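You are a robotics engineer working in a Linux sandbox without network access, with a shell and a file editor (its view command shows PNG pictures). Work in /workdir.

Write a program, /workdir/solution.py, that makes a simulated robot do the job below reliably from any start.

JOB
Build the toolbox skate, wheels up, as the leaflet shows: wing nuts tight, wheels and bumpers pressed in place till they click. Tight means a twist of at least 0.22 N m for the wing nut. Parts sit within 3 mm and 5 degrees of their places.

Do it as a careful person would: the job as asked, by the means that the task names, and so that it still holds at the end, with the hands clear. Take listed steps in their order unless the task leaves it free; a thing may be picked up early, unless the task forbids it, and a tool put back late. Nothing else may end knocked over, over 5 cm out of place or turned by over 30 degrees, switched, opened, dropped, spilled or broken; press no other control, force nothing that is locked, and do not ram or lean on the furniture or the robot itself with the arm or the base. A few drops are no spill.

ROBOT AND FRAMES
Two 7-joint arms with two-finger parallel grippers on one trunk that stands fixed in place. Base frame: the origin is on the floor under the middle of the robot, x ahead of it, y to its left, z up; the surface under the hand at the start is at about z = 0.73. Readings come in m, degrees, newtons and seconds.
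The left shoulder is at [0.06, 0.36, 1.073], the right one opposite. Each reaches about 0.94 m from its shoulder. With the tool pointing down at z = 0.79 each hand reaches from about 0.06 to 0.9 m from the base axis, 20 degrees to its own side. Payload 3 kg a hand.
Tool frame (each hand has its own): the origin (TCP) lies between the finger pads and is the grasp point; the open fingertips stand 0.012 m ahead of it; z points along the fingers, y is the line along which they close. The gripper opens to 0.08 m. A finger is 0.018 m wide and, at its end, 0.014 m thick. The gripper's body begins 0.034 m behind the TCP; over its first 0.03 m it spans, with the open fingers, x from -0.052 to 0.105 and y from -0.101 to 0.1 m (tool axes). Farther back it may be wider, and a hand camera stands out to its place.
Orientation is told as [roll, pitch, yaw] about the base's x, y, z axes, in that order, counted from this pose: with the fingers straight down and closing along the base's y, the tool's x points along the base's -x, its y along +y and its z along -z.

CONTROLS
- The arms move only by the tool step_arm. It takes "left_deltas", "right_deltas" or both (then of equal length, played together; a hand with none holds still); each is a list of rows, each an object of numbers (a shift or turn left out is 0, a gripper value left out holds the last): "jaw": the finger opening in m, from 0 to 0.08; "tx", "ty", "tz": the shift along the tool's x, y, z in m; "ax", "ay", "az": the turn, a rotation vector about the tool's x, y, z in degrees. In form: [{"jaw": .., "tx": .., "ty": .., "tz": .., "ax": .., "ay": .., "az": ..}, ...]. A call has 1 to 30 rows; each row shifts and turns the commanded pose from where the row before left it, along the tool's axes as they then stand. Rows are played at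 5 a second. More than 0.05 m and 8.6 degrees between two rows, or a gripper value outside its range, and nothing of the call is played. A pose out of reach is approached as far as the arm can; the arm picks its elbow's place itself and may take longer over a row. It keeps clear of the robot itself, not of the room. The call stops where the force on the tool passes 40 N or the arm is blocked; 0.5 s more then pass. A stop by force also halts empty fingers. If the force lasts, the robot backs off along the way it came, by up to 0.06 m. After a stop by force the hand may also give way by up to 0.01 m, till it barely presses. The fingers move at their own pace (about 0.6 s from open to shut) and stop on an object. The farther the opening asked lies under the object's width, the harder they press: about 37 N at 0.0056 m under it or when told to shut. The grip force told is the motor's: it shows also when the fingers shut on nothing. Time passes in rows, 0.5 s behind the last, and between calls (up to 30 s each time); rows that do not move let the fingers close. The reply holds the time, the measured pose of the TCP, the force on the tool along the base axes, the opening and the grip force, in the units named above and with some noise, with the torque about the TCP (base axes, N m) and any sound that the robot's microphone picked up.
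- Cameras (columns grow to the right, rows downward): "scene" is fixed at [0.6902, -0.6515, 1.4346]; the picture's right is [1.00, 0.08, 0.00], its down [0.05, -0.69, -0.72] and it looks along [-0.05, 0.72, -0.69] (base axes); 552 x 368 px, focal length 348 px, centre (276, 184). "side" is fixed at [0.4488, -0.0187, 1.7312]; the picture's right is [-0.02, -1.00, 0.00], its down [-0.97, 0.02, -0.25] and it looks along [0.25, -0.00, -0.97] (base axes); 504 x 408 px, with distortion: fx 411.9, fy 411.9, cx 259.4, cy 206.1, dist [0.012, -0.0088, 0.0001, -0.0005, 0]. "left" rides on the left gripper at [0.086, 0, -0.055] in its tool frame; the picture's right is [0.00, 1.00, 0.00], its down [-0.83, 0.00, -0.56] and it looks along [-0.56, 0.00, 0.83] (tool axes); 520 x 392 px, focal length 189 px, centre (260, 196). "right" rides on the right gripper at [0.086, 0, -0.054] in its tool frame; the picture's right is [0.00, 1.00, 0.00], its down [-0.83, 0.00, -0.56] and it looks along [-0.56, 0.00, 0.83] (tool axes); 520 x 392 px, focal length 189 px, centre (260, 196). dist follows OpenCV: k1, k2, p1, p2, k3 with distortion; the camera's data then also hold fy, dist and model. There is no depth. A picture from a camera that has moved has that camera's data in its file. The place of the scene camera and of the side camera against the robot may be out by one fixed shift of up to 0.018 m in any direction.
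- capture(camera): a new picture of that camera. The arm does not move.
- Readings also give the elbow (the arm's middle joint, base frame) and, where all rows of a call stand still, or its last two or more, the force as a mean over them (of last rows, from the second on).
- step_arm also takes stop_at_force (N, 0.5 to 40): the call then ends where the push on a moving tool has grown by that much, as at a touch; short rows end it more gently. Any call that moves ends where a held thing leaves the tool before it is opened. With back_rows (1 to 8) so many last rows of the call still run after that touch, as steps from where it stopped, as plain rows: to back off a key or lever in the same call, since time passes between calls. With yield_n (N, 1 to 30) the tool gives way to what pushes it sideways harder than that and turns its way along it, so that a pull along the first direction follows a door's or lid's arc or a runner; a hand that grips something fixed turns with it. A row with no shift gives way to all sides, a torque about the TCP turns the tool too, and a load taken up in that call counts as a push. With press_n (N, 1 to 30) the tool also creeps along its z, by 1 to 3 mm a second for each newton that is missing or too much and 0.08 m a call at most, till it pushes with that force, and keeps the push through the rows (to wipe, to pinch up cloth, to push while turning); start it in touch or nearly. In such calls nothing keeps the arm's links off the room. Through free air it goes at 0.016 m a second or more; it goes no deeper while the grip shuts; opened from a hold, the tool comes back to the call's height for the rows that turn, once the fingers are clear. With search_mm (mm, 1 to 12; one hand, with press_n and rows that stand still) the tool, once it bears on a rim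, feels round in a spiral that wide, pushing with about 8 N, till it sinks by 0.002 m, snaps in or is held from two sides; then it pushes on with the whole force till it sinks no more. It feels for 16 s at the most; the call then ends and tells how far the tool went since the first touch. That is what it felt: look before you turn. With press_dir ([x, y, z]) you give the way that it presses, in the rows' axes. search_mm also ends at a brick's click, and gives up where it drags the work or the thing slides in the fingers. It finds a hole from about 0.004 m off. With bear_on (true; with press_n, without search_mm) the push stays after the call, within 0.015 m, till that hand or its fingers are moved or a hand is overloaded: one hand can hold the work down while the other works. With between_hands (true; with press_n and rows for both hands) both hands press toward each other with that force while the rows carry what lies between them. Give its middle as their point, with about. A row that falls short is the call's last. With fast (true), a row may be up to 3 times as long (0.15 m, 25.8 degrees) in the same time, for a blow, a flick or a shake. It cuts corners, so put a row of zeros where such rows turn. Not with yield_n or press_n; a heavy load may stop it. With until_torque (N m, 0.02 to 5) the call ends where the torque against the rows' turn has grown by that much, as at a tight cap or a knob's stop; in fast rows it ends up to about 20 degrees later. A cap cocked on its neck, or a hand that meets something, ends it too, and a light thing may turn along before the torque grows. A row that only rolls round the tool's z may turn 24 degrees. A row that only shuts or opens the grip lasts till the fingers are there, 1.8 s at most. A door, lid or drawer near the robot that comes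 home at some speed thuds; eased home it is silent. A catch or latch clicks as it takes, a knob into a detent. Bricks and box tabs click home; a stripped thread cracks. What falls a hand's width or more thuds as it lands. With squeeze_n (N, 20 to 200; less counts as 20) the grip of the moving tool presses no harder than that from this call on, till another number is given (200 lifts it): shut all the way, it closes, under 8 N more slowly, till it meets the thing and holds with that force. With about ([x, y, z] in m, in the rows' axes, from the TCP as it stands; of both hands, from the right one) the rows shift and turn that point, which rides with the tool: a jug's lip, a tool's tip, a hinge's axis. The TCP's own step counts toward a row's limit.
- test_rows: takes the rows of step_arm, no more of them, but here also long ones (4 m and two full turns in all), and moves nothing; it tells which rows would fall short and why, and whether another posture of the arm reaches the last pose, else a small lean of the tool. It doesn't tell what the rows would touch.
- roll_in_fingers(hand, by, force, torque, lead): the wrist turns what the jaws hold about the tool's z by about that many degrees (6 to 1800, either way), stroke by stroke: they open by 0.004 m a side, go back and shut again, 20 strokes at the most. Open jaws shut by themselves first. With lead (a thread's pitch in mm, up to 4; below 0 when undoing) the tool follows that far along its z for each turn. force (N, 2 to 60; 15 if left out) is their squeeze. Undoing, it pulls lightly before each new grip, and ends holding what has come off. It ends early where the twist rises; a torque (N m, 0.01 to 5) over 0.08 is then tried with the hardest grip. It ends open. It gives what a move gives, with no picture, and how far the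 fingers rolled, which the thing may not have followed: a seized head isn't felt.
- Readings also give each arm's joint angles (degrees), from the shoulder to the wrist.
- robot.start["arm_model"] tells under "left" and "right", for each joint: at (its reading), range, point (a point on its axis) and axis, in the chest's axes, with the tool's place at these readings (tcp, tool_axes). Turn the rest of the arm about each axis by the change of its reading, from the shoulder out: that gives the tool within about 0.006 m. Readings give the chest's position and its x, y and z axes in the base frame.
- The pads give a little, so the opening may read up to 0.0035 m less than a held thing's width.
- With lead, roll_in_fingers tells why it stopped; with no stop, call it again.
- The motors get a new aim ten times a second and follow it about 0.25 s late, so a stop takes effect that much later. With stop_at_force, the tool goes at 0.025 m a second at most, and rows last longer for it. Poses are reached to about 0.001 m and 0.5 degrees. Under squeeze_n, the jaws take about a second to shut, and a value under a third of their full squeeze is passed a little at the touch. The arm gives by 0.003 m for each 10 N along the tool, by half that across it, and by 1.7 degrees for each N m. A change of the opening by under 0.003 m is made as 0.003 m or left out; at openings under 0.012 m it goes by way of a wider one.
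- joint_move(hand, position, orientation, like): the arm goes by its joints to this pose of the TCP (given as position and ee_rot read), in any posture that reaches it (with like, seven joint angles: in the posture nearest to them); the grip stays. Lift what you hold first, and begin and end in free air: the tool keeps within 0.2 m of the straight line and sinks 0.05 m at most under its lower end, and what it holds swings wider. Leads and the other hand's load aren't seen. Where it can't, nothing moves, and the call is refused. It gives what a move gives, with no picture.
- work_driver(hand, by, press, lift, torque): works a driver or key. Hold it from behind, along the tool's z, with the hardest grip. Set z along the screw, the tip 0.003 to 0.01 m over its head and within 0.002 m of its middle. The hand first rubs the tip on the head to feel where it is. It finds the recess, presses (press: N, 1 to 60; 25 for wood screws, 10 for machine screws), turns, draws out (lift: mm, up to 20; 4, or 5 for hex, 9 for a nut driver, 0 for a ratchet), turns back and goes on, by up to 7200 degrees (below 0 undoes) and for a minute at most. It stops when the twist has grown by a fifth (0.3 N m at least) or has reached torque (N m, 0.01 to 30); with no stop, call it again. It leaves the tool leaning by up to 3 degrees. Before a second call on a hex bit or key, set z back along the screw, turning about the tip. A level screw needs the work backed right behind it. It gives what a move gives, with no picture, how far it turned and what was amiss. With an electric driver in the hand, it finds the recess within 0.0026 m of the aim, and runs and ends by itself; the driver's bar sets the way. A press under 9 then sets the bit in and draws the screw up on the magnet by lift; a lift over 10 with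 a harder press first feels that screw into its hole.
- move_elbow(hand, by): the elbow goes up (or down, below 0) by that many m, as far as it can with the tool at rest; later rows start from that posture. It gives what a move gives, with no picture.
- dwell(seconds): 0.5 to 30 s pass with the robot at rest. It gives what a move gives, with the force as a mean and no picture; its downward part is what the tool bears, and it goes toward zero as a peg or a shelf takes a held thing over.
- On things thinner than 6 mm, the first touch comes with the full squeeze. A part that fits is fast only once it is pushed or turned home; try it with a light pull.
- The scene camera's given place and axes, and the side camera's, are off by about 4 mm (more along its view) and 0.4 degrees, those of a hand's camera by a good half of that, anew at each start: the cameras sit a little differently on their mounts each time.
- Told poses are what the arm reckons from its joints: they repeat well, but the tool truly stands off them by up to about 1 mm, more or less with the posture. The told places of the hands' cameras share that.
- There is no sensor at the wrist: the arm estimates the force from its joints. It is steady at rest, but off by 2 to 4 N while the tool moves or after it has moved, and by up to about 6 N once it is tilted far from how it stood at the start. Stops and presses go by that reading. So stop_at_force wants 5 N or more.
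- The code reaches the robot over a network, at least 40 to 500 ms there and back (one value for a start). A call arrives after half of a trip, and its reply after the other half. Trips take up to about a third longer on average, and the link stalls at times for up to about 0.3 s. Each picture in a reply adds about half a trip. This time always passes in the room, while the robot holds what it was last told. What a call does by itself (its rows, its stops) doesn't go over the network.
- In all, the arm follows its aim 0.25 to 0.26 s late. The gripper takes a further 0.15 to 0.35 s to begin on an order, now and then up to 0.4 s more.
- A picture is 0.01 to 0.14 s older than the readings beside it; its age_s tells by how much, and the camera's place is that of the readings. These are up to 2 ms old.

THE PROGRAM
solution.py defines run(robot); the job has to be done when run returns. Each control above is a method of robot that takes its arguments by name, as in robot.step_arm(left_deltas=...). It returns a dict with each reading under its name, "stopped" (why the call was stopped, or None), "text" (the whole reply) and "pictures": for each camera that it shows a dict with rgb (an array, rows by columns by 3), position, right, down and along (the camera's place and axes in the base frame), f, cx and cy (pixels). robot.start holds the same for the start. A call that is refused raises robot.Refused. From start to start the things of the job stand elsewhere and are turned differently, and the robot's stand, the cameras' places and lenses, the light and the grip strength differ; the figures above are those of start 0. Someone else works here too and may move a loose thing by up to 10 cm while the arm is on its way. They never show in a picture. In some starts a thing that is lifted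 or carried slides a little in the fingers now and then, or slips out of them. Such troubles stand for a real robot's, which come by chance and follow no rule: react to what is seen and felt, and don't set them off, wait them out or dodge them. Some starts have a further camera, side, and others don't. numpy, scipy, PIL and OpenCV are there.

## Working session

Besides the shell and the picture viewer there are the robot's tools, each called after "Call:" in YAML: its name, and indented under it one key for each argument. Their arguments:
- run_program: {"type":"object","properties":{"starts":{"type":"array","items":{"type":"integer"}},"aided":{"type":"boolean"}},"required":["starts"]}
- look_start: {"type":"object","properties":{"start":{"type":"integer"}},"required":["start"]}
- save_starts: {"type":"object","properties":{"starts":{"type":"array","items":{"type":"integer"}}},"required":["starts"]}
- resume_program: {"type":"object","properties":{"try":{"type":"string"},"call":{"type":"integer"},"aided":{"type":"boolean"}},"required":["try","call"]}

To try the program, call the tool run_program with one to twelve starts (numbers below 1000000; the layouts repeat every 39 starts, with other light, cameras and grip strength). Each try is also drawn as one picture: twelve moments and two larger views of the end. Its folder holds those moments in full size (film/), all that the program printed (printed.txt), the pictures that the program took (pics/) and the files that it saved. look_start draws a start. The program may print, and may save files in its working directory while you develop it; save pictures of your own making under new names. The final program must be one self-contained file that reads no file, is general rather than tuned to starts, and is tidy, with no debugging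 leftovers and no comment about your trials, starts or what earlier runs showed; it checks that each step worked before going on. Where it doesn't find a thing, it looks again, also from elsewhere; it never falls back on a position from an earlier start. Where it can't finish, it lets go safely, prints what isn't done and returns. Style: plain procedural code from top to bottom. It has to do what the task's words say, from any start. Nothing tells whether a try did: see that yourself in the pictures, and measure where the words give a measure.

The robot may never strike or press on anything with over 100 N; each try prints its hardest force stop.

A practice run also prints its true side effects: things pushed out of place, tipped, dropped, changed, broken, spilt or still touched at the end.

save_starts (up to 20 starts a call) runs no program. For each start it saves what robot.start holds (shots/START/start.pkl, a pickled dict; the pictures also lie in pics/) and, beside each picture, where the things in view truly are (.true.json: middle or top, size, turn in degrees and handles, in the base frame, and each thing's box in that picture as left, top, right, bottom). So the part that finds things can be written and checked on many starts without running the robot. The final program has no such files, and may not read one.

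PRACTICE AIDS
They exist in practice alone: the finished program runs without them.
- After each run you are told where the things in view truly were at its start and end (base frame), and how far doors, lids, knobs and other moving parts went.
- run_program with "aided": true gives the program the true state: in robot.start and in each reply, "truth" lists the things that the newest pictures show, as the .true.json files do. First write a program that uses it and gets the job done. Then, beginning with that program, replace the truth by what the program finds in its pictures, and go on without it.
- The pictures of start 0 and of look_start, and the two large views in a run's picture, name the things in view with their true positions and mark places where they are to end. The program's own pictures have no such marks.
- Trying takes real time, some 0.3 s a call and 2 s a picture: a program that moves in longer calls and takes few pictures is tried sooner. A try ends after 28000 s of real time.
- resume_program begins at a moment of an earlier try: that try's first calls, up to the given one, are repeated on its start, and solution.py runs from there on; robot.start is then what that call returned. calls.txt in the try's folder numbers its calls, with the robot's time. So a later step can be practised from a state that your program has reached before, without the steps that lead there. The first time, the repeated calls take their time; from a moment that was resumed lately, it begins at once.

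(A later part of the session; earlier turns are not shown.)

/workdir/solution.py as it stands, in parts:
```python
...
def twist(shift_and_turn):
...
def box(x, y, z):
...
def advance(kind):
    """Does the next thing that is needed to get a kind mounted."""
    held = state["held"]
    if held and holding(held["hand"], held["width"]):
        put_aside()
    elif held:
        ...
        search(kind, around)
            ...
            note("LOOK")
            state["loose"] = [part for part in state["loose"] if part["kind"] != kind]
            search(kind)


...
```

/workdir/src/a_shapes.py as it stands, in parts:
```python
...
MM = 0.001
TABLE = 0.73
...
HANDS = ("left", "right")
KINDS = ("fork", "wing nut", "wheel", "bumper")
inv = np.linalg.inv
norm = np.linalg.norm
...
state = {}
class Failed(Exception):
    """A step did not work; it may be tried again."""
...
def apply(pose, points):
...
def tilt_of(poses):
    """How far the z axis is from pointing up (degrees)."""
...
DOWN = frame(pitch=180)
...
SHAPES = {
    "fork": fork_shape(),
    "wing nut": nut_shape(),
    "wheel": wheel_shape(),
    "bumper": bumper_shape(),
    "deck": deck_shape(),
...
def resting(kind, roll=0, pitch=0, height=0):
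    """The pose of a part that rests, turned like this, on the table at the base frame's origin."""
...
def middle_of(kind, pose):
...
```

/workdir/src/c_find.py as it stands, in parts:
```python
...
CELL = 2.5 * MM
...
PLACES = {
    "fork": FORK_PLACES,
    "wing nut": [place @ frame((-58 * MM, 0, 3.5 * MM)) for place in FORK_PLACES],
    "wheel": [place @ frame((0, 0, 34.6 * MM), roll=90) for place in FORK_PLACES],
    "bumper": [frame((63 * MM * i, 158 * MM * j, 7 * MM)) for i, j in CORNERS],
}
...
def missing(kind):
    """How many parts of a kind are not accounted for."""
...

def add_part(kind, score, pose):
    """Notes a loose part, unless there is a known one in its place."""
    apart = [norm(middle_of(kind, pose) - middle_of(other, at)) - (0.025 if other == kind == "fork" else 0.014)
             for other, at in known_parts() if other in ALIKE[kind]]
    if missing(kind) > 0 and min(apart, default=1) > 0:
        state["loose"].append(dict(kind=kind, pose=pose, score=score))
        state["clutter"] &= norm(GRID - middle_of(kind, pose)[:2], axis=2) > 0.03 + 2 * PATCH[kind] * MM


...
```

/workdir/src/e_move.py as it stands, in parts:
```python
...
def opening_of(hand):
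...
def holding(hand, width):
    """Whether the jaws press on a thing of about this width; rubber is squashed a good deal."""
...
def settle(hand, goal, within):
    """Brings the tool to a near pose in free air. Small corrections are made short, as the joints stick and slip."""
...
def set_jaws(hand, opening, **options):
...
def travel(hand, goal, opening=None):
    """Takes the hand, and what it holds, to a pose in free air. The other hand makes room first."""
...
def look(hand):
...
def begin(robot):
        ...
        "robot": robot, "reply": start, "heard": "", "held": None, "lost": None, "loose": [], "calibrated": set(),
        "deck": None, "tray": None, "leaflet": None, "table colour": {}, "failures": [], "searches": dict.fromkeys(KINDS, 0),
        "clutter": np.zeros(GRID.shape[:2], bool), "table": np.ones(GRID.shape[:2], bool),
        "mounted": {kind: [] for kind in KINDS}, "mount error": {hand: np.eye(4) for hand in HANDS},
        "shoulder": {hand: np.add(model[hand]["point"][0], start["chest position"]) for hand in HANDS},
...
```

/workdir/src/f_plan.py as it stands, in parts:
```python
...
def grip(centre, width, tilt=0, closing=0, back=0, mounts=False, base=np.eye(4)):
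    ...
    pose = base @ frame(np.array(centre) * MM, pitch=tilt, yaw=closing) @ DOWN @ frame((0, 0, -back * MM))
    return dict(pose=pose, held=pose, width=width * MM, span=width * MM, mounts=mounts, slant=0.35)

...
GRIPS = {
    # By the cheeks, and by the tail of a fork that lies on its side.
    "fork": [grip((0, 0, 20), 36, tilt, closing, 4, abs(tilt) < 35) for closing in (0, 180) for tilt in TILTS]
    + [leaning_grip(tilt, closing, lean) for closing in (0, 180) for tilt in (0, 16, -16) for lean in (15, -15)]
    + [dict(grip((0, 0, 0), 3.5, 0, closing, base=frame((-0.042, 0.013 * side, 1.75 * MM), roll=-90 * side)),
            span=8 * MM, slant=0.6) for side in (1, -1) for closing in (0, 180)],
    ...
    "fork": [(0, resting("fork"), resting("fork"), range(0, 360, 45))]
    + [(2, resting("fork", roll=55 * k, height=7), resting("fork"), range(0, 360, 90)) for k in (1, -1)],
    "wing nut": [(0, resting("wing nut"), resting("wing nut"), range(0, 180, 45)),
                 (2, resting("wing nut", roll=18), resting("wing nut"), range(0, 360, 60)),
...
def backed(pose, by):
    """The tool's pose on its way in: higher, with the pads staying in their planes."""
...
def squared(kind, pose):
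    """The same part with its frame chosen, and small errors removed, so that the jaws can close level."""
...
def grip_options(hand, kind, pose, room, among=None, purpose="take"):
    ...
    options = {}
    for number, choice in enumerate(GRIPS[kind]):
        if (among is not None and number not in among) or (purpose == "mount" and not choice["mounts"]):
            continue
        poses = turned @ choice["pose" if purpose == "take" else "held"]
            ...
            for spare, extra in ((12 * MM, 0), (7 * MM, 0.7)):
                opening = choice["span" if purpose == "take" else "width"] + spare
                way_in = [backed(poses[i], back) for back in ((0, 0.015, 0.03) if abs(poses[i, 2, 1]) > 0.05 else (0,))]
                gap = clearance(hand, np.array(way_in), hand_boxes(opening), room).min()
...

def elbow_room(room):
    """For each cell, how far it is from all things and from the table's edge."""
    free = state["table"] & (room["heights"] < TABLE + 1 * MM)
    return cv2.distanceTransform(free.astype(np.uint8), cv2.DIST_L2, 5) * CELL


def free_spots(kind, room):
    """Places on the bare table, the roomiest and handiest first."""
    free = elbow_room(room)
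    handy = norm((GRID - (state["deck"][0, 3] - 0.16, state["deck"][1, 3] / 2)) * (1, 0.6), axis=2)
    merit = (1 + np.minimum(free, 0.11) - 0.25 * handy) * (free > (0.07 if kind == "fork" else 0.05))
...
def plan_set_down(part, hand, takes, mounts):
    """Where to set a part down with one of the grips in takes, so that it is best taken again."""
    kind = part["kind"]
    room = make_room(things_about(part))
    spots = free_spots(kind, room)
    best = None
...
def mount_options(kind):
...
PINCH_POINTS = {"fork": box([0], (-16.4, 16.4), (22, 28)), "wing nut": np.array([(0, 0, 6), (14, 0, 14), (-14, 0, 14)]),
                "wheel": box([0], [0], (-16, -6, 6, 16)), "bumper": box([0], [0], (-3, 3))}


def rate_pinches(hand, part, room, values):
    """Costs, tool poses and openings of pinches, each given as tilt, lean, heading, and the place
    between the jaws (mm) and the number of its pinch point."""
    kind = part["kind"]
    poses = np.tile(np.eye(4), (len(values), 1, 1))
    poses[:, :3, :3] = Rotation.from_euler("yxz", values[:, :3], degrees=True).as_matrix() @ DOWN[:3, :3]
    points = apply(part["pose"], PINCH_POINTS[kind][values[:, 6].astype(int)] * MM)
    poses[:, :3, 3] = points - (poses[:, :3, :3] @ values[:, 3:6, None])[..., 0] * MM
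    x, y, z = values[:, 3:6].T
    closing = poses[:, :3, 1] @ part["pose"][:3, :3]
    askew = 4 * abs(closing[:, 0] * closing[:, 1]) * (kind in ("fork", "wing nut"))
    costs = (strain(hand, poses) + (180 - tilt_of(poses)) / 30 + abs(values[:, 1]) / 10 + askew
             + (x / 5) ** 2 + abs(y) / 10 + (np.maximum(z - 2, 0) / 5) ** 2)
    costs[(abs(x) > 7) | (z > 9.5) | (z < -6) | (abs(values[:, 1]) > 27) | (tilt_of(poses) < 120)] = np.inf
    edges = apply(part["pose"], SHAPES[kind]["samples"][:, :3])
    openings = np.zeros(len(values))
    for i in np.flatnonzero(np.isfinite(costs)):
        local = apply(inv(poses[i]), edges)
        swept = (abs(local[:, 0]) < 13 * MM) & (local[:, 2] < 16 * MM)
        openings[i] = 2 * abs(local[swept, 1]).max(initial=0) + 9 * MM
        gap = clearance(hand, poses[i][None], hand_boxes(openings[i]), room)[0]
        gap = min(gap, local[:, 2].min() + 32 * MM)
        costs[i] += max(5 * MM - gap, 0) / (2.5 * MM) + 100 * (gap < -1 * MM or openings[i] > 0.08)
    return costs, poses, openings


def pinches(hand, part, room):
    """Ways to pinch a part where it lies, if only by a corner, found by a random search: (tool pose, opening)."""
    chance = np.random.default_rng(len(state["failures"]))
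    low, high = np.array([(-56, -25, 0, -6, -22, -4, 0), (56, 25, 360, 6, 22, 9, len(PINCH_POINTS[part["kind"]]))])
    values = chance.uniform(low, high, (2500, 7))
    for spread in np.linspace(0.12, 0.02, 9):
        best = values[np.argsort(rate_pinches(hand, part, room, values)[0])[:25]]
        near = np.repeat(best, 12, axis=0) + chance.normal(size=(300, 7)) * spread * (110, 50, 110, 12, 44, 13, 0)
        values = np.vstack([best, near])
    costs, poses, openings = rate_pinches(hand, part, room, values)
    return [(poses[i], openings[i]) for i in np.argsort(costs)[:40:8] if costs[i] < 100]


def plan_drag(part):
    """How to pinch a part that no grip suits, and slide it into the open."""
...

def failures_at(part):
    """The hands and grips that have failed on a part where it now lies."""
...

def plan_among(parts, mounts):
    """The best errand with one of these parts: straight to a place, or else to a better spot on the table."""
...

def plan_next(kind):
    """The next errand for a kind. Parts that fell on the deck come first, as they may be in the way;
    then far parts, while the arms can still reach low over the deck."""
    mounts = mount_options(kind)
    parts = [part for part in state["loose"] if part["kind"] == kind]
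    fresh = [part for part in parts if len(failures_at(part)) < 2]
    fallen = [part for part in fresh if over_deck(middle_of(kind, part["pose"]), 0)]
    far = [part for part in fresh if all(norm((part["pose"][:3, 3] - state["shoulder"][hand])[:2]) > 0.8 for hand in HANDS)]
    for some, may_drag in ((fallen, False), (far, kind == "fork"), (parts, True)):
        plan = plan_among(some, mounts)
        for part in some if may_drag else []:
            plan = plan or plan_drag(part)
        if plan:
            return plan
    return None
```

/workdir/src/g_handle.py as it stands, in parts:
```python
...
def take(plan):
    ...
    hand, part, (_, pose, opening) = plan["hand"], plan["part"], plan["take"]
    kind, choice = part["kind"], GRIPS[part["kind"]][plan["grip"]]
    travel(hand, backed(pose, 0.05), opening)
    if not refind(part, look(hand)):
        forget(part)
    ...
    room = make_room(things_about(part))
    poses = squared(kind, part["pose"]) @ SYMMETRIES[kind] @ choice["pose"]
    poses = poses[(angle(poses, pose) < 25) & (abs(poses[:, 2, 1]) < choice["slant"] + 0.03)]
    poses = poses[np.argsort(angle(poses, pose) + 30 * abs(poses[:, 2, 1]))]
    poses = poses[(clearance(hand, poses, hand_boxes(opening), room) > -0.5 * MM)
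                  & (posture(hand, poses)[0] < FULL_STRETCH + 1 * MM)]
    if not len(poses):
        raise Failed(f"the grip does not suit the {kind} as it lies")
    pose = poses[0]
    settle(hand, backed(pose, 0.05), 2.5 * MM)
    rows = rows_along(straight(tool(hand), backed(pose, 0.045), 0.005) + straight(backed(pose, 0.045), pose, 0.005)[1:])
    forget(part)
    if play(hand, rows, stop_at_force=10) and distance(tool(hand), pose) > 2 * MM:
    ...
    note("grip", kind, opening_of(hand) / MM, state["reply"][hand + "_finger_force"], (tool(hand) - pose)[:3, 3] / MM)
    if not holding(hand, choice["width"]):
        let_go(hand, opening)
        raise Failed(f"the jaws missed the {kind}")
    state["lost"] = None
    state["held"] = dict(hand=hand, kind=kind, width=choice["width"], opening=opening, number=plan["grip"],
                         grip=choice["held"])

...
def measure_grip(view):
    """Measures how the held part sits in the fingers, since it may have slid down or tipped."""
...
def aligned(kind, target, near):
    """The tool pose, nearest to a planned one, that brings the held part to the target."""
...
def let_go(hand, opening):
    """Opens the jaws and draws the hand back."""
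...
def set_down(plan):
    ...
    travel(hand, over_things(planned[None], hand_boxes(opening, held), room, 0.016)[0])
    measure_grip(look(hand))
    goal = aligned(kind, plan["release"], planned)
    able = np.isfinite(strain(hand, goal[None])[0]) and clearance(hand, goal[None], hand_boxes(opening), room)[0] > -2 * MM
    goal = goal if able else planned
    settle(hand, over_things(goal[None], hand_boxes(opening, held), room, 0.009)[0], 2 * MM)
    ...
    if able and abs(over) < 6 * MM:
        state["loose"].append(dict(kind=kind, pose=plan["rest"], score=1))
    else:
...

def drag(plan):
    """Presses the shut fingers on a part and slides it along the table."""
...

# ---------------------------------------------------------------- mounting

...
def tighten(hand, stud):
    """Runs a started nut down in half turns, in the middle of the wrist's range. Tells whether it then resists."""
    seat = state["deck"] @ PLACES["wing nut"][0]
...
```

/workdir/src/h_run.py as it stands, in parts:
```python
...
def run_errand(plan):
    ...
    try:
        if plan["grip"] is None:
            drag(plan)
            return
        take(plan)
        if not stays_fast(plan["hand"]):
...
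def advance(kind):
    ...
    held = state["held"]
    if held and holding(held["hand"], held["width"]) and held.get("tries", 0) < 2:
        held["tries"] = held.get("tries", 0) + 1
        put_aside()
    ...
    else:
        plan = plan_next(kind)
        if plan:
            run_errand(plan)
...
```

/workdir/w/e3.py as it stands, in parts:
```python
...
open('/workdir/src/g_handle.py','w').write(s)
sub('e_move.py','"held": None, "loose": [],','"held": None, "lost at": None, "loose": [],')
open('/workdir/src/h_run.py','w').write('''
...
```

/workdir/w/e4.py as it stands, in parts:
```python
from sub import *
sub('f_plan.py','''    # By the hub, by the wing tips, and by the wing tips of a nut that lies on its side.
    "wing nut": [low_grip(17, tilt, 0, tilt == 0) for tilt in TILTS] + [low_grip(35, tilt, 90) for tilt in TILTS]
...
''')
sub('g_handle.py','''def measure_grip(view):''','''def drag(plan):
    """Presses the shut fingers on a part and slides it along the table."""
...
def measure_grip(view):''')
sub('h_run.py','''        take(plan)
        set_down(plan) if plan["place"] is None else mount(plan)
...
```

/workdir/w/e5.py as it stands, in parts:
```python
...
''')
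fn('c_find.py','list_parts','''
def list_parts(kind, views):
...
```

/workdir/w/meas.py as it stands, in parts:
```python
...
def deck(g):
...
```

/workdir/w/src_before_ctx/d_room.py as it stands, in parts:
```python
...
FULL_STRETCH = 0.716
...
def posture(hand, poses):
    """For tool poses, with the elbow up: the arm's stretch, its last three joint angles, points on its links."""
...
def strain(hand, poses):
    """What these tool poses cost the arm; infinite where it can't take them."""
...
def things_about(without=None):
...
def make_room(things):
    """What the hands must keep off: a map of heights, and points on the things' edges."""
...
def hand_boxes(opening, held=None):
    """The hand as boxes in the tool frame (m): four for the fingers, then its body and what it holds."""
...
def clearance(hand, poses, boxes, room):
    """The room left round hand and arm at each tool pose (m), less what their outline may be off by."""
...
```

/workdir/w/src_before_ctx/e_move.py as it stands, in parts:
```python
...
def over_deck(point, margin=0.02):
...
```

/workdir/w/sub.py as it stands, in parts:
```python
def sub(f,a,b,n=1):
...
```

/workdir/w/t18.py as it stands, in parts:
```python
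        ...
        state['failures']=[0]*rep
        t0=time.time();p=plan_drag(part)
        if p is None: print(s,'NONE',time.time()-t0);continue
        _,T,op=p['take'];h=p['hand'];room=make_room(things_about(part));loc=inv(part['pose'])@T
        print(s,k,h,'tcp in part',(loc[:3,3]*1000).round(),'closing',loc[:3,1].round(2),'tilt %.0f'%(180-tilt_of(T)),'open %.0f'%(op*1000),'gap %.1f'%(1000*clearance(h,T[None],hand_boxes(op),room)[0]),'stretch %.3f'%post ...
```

```bash
cd /workdir/src; PYTHONPATH=/workdir/w python3 - <<'E'
from sub import *
s=open('f_plan.py').read()
i=s.index('def rate_pinches');j=s.index('def failures_at')
s=s[:i]+'''def rate_pinches(hand, part, room, values):
    """Costs, tool poses and openings of pinches, each given as tilt, lean, heading, and the place
    between the jaws (mm) and the number of its pinch point."""
    kind = part["kind"]
    poses = np.tile(np.eye(4), (len(values), 1, 1))
    poses[:, :3, :3] = Rotation.from_euler("yxz", values[:, :3], degrees=True).as_matrix() @ DOWN[:3, :3]
    points = apply(part["pose"], PINCH_POINTS[kind][values[:, 6].astype(int)] * MM)
    poses[:, :3, 3] = points - (poses[:, :3, :3] @ values[:, 3:6, None])[..., 0] * MM
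    _, lean, _, x, y, z, _ = values.T
    costs = (strain(hand, poses) + (180 - tilt_of(poses)) / 30 + abs(lean) / 10 + (x / 5) ** 2 + abs(y) / 10
             + (np.maximum(z - 2, 0) / 5) ** 2)
    if kind in ("fork", "wing nut"):
        _, closing, along = (part["pose"][:3, :3].T @ poses[:, :3, :3]).transpose(2, 1, 0)
        costs += 4 * abs(closing[0] * closing[1]) + 20 * np.maximum(along[2] - 0.2, 0)
    costs[(abs(x) > 7) | (z > 9.5) | (z < -6) | (abs(lean) > 27) | (tilt_of(poses) < 120)] = np.inf
    edges = apply(part["pose"], SHAPES[kind]["samples"][:, :3])
    openings = np.zeros(len(values))
    for i in np.flatnonzero(np.isfinite(costs)):
        local = apply(inv(poses[i]), edges)
        swept = (abs(local[:, 0]) < 13 * MM) & (local[:, 2] < 16 * MM)
        openings[i] = 2 * abs(local[swept, 1]).max(initial=0) + 9 * MM
        gap = min(clearance(hand, poses[i][None], hand_boxes(openings[i]), room)[0], local[:, 2].min() + 32 * MM)
        costs[i] += max(5 * MM - gap, 0) / (1.5 * MM) + 100 * (gap < -6 * MM or openings[i] > 0.08)
    return costs, poses, openings


def plan_pinch(part, mounts):
    """For a part that no usual grip suits: a rough pinch, found by a random search, to set it down in the open."""
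    kind, room = part["kind"], make_room(things_about(part))
    chance = np.random.default_rng(len(state["failures"]) + state["searches"][kind])
    low, high = np.array([(-56, -25, 0, -6, -22, -4, 0), (56, 25, 360, 6, 22, 9, len(PINCH_POINTS[kind]))])
    for hand in sorted(HANDS, key=lambda hand: norm(state["shoulder"][hand] - part["pose"][:3, 3])):
        values = chance.uniform(low, high, (3000, 7))
        for spread in np.linspace(0.12, 0.02, 14):
            best = values[np.argsort(rate_pinches(hand, part, room, values)[0])[:25]]
            near = np.repeat(best, 14, axis=0) + chance.normal(size=(350, 7)) * spread * (110, 50, 110, 12, 44, 13, 0)
            values = np.vstack([best, near])
        cost, pose, opening = min(zip(*rate_pinches(hand, part, room, values)), key=lambda pinch: pinch[0])
        if cost < 100:
            on_part = inv(squared(kind, part["pose"])) @ pose
            state["grips"][kind].append(dict(pose=on_part, held=on_part, width=opening - 9 * MM, mounts=False, slant=0.6, rough=True))
            plan = plan_set_down(part, hand, {len(state["grips"][kind]) - 1: (cost, pose, opening)}, mounts)
            if plan:
                return plan
    return None


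'''+s[j:]
s=s.replace('''def elbow_room(room):
    """For each cell, how far it is from all things and from the table's edge."""
    free = state["table"] & (room["heights"] < TABLE + 1 * MM)
    return cv2.distanceTransform(free.astype(np.uint8), cv2.DIST_L2, 5) * CELL


''','').replace('''    free = elbow_room(room)
''','''    bare = state["table"] & (room["heights"] < TABLE + 1 * MM)
    free = cv2.distanceTransform(bare.astype(np.uint8), cv2.DIST_L2, 5) * CELL
''')
s=s.replace("mounts=mounts, slant=0.35)","mounts=mounts, slant=0.35, rough=False)")
s=s.replace('''    for number, choice in enumerate(GRIPS[kind]):
        if (among is not None and number not in among) or (purpose == "mount" and not choice["mounts"]):
            continue''','''    for number in range(len(GRIPS[kind])) if among is None else among:
        choice = state["grips"][kind][number]
        if purpose == "mount" and not choice["mounts"]:
            continue''')
s=s.replace('''                opening = choice["span" if purpose == "take" else "width"] + spare
''','''                opening = min(choice["span" if purpose == "take" else "width"] + spare, 0.08)
''')
s=s.replace('''    + [(2, resting("fork", roll=55 * k, height=7), resting("fork"), range(0, 360, 90)) for k in (1, -1)],''','''    + [(2, resting("fork", roll=55 * k, height=7), resting("fork"), range(0, 360, 90)) for k in (1, -1)]
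    + [(6, resting("fork", pitch=55 * k), resting("fork"), range(0, 360, 90)) for k in (1, -1)],''')
i=s.index('def plan_next')
s=s[:i]+'''def plan_next(kind):
    """The next errand for a kind. Parts that fell on the deck come first, as they may be in the way;
    then far parts, while the arms can still reach low over the deck."""
    mounts = mount_options(kind)
    parts = [part for part in state["loose"] if part["kind"] == kind]
    fresh = [part for part in parts if len(failures_at(part)) < 3]
    fallen = [part for part in fresh if over_deck(middle_of(kind, part["pose"]), 0)]
    far = [part for part in fresh if all(norm((part["pose"][:3, 3] - state["shoulder"][hand])[:2]) > 0.8 for hand in HANDS)]
    for some in (fallen, far, fresh, parts):
        plan = plan_among(some, mounts)
        for part in some:
            if not plan or (some is parts and len(state["failures"]) % 2):
                plan = plan_pinch(part, mounts) or plan
        if plan:
            return plan
    return None


def plan_clearing(kind):
    """An errand that takes a loose part of another kind out of the way of this kind's parts and places."""
    points = [middle_of(kind, part["pose"]) for part in state["loose"] if part["kind"] == kind]
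    points += [(state["deck"] @ PLACES[kind][i])[:3, 3] for i in range(4) if i not in state["mounted"][kind]]
    others = [(norm(points - middle_of(part["kind"], part["pose"]), axis=1).min(), part)
              for part in state["loose"] if part["kind"] != kind and "moved" not in part]
    for apart, part in sorted(others, key=lambda item: item[0]):
        plan = apart < 0.1 and (plan_among([part], {}) or plan_pinch(part, {}))
        if plan:
            return plan
    return None
'''
open('f_plan.py','w').write(s)
sub('e_move.py','"failures": [], "searches": dict.fromkeys(KINDS, 0),\n','"failures": [], "searches": dict.fromkeys(KINDS, 0),\n        "grips": {kind: list(GRIPS[kind]) for kind in KINDS},\n')
s=open('g_handle.py').read()
i=s.index('def drag(');j=s.index('# ---------------------------------------------------------------- mounting')
s=s[:i]+s[j:]
open('g_handle.py','w').write(s)
sub('g_handle.py','''    kind, choice = part["kind"], GRIPS[part["kind"]][plan["grip"]]
    travel(hand, backed(pose, 0.05), opening)
''','''    kind, choice = part["kind"], state["grips"][part["kind"]][plan["grip"]]
    room = make_room(things_about(part))
    least = min(clearance(hand, pose[None], hand_boxes(opening), room)[0] - 2.5 * MM, -0.5 * MM)
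    travel(hand, backed(pose, 0.05), max(opening, 0.028))
''')
sub('g_handle.py','''    room = make_room(things_about(part))
    poses = squared(kind''','''    poses = squared(kind''')
sub('g_handle.py','''    poses = poses[(clearance(hand, poses, hand_boxes(opening), room) > -0.5 * MM)
                  & (posture(hand, poses)[0] < FULL_STRETCH + 1 * MM)]''','''    poses = poses[(clearance(hand, poses, hand_boxes(opening), room) > least) & (posture(hand, poses)[0] < FULL_STRETCH + 1 * MM)]''')
sub('g_handle.py','''    pose = poses[0]
    settle(''','''    pose = poses[0]
    if opening < 0.028:
        set_jaws(hand, opening)
    settle(''')
sub('g_handle.py','''    if not holding(hand, choice["width"]):
        let_go(hand, opening)
        raise Failed(f"the jaws missed the {kind}")
    state["lost"] = None
    state["held"] = dict(hand=hand, kind=kind, width=choice["width"], opening=opening, number=plan["grip"],
                         grip=choice["held"])''','''    width = opening_of(hand) if choice["rough"] else choice["width"]
    if not holding(hand, width):
        let_go(hand, opening)
        raise Failed(f"the jaws missed the {kind}")
    state["lost"] = None
    state["held"] = dict(hand=hand, kind=kind, width=width, opening=opening, number=plan["grip"], grip=choice["held"],
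                         rough=choice["rough"], tries=0)''')
sub('g_handle.py','''    measure_grip(look(hand))
    goal = aligned(kind, plan["release"], planned)
    able = np.isfinite(strain(hand, goal[None])[0]) and clearance(hand, goal[None], hand_boxes(opening), room)[0] > -2 * MM
''','''    if not held["rough"]:
        measure_grip(look(hand))
    goal = aligned(kind, plan["release"], planned)
    able = (not held["rough"] and np.isfinite(strain(hand, goal[None])[0])
            and clearance(hand, goal[None], hand_boxes(opening), room)[0] > -2 * MM)
''')
sub('g_handle.py','''state["loose"].append(dict(kind=kind, pose=plan["rest"], score=1))''','''state["loose"].append(dict(kind=kind, pose=plan["rest"], score=1, moved=True))''')
sub('h_run.py','''        if plan["grip"] is None:
            drag(plan)
            return
''','')
sub('h_run.py','''held.get("tries", 0) < 2:
        held["tries"] = held.get("tries", 0) + 1''','''held["tries"] < 2:
        held["tries"] += 1''')
sub('h_run.py','''        plan = plan_next(kind)
''','''        plan = plan_next(kind) or (plan_clearing(kind) if state["searches"][kind] and not missing(kind) else None)
''')
E
cd ../w; python3 - <<'E'
s=open('t18.py').read()
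s=s.replace("p=plan_drag(part)","p=plan_pinch(part,mount_options(k))").replace("p['shift'].round(3)","'cost %.1f'%p['take'][0],p['rest'][:3,3].round(3),'%.0f'%tilt_of(p['release'])")
open('t18.py','w').write(s)
E
python3 t18.py
```

```text
2 fork left tcp in part [  0. -18.  30.] closing [-1.    0.   -0.01] tilt 28 open 47 gap 23.3 stretch 0.693 cost 1.5 [0.481 0.058 0.73 ] 0  9s
2 fork left tcp in part [  0. -18.  30.] closing [-1. -0. -0.] tilt 30 open 46 gap 21.6 stretch 0.691 cost 1.4 [0.463 0.066 0.73 ] 0  8s
3 fork left tcp in part [ -0. -20.  30.] closing [-1.   -0.01 -0.  ] tilt 34 open 46 gap 13.9 stretch 0.704 cost 3.6 [0.492 0.096 0.73 ] 0  7s
3 fork left tcp in part [  0. -18.  29.] closing [-1. -0.  0.] tilt 34 open 47 gap 12.1 stretch 0.705 cost 3.6 [0.492 0.096 0.73 ] 0  7s
23 fork left tcp in part [ -3. -16.  31.] closing [-0.14  0.99  0.03] tilt 39 open 79 gap 5.2 stretch 0.712 cost 5.0 [0.454 0.122 0.73 ] 0  7s
23 fork left tcp in part [ -2. -16.  30.] closing [ 0.   -1.   -0.09] tilt 42 open 80 gap 16.8 stretch 0.714 cost 5.2 [0.454 0.122 0.73 ] 0  8s
24 wing nut right tcp in part [16. -1. 17.] closing [0.25 0.97 0.03] tilt 42 open 33 gap 6.1 stretch 0.706 cost 4.6 [ 0.41  -0.008  0.73 ] 0  7s
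24 wing nut right tcp in part [17. -0. 16.] closing [0.24 0.97 0.01] tilt 42 open 33 gap 5.6 stretch 0.707 cost 4.7 [ 0.41  -0.008  0.73 ] 0  7s
35 wing nut right tcp in part [-6. -9. 18.] closing [-1.   -0.09 -0.02] tilt 36 open 58 gap -5.1 stretch 0.706 cost 14.3 [ 0.413 -0.038  0.73 ] 18  7s
35 wing nut right tcp in part [-2. -7. 20.] closing [-1.   -0.05  0.05] tilt 37 open 50 gap -5.8 stretch 0.710 cost 14.4 [0.413 0.02  0.73 ] 18  6s
17 wheel right tcp in part [ 0. -0. 16.] closing [ 0.88  0.19 -0.43] tilt 3 open 75 gap 8.5 stretch 0.684 cost 0.2 [0.41  0.087 0.75 ] 0  14s
17 wheel right tcp in part [ 0.  0. 17.] closing [-0.8  -0.46  0.39] tilt 4 open 74 gap 10.8 stretch 0.683 cost 0.2 [0.41  0.087 0.75 ] 0  14s
27 bumper right tcp in part [-4.  0.  9.] closing [ 0.26 -0.96  0.01] tilt 46 open 45 gap 5.1 stretch 0.713 cost 6.0 [ 0.46  -0.03   0.737] 0  7s
27 bumper right tcp in part [-5.  4. 10.] closing [-0.14  0.99 -0.  ] tilt 31 open 53 gap 5.1 stretch 0.714 cost 6.0 [ 0.46  -0.03   0.737] 0  7s
```

```bash
cd /workdir/src; PYTHONPATH=/workdir/w python3 - <<'E'
from sub import *
sub('f_plan.py','"wheel": box([0], [0], (-16, -6, 6, 16))','"wheel": box([0], [0], (-4, 4))')
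sub('f_plan.py','''    if kind in ("fork", "wing nut"):
        _, closing, along = (part["pose"][:3, :3].T @ poses[:, :3, :3]).transpose(2, 1, 0)
        costs += 4 * abs(closing[0] * closing[1]) + 20 * np.maximum(along[2] - 0.2, 0)
''','''    _, closing, along = (part["pose"][:3, :3].T @ poses[:, :3, :3]).transpose(2, 1, 0)
    costs += 5 * abs(closing[2]) * norm(closing[:2], axis=0)
    if kind in ("fork", "wing nut"):
        costs += 4 * abs(closing[0] * closing[1]) + 20 * np.maximum(along[2] - 0.2, 0)
''')
sub('f_plan.py','+ abs(lean) / 10 +','+ abs(lean) / 20 +')
sub('f_plan.py','''    for some in (fallen, far, fresh, parts):
        plan = plan_among(some, mounts)
        for part in some:
            if not plan or (some is parts and len(state["failures"]) % 2):
                plan = plan_pinch(part, mounts) or plan
''','''    for some in (fallen, far, fresh, parts) if any(mounts.values()) else ():
        plan = plan_among(some, mounts) if some is not parts else None
        for part in some:
            plan = plan or plan_pinch(part, mounts)
''')
sub('f_plan.py',''' if part["kind"] != kind and "moved" not in part]''',''' if part["kind"] != kind]''')
sub('f_plan.py','plan = apart < 0.1 and','plan = apart < 0.09 and')
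sub('g_handle.py','score=1, moved=True))','score=1))')
s=open('f_plan.py').read();i=s.index('def failures_at');j=s.index('def plan_among');f=s[i:j];open('f_plan.py','w').write(s[:i]+s[j:])
sub('c_find.py','def add_part(',f+'def add_part(')
sub('c_find.py','''    """Notes a loose part, unless there is a known one in its place."""
''','''    """Notes a loose part, unless there is a known one in its place or nothing there has ever let itself be taken."""
    part = dict(kind=kind, pose=pose, score=score)
''')
sub('c_find.py','''min(apart, default=1) > 0:
        state["loose"].append(dict(kind=kind, pose=pose, score=score))''','''min(apart, default=1) > 0 and len(failures_at(part)) < 8:
        state["loose"].append(part)''')
sub('g_handle.py','''in the middle of the wrist's range. Tells whether it then resists."""''','''in the middle of the wrist's range, till it resists the twist."""''')
E
cd ../w; python3 t18.py | grep -v fork; cd ..; w/build.sh w/logger.py w/tail.py; python3 -m pyflakes solution.py 2>/dev/null | head
```

```text
24 wing nut right tcp in part [16. -1. 17.] closing [0.26 0.97 0.01] tilt 43 open 32 gap 7.2 stretch 0.706 cost 4.6 [ 0.41  -0.008  0.73 ] 0  8s
24 wing nut right tcp in part [16. -1. 16.] closing [0.24 0.97 0.  ] tilt 43 open 32 gap 7.2 stretch 0.707 cost 4.6 [ 0.41  -0.008  0.73 ] 0  7s
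35 wing nut right tcp in part [-4. -9. 18.] closing [-1.   -0.06  0.  ] tilt 38 open 53 gap -5.9 stretch 0.706 cost 14.5 [ 0.413 -0.038  0.73 ] 18  7s
35 wing nut right tcp in part [-6. -8. 18.] closing [1.   0.03 0.01] tilt 46 open 57 gap -5.3 stretch 0.705 cost 14.5 [0.413 0.02  0.73 ] 0  6s
17 wheel right tcp in part [ 1. -0.  5.] closing [-0.29 -0.96 -0.  ] tilt 10 open 59 gap 5.1 stretch 0.664 cost 0.7 [0.41  0.087 0.755] 90  15s
17 wheel right tcp in part [ 2. -0.  5.] closing [-0.31 -0.95  0.01] tilt 8 open 59 gap 5.0 stretch 0.669 cost 0.7 [0.41  0.087 0.75 ] 0  14s
27 bumper right tcp in part [-3.  2.  9.] closing [ 0.3  -0.95  0.  ] tilt 46 open 49 gap 5.6 stretch 0.714 cost 6.1 [ 0.46  -0.03   0.737] 0  7s
27 bumper right tcp in part [-5.  9.  9.] closing [-0.18  0.98 -0.  ] tilt 31 open 62 gap 5.2 stretch 0.714 cost 6.1 [ 0.46  -0.03   0.737] 0  7s
1969 solution.py
```

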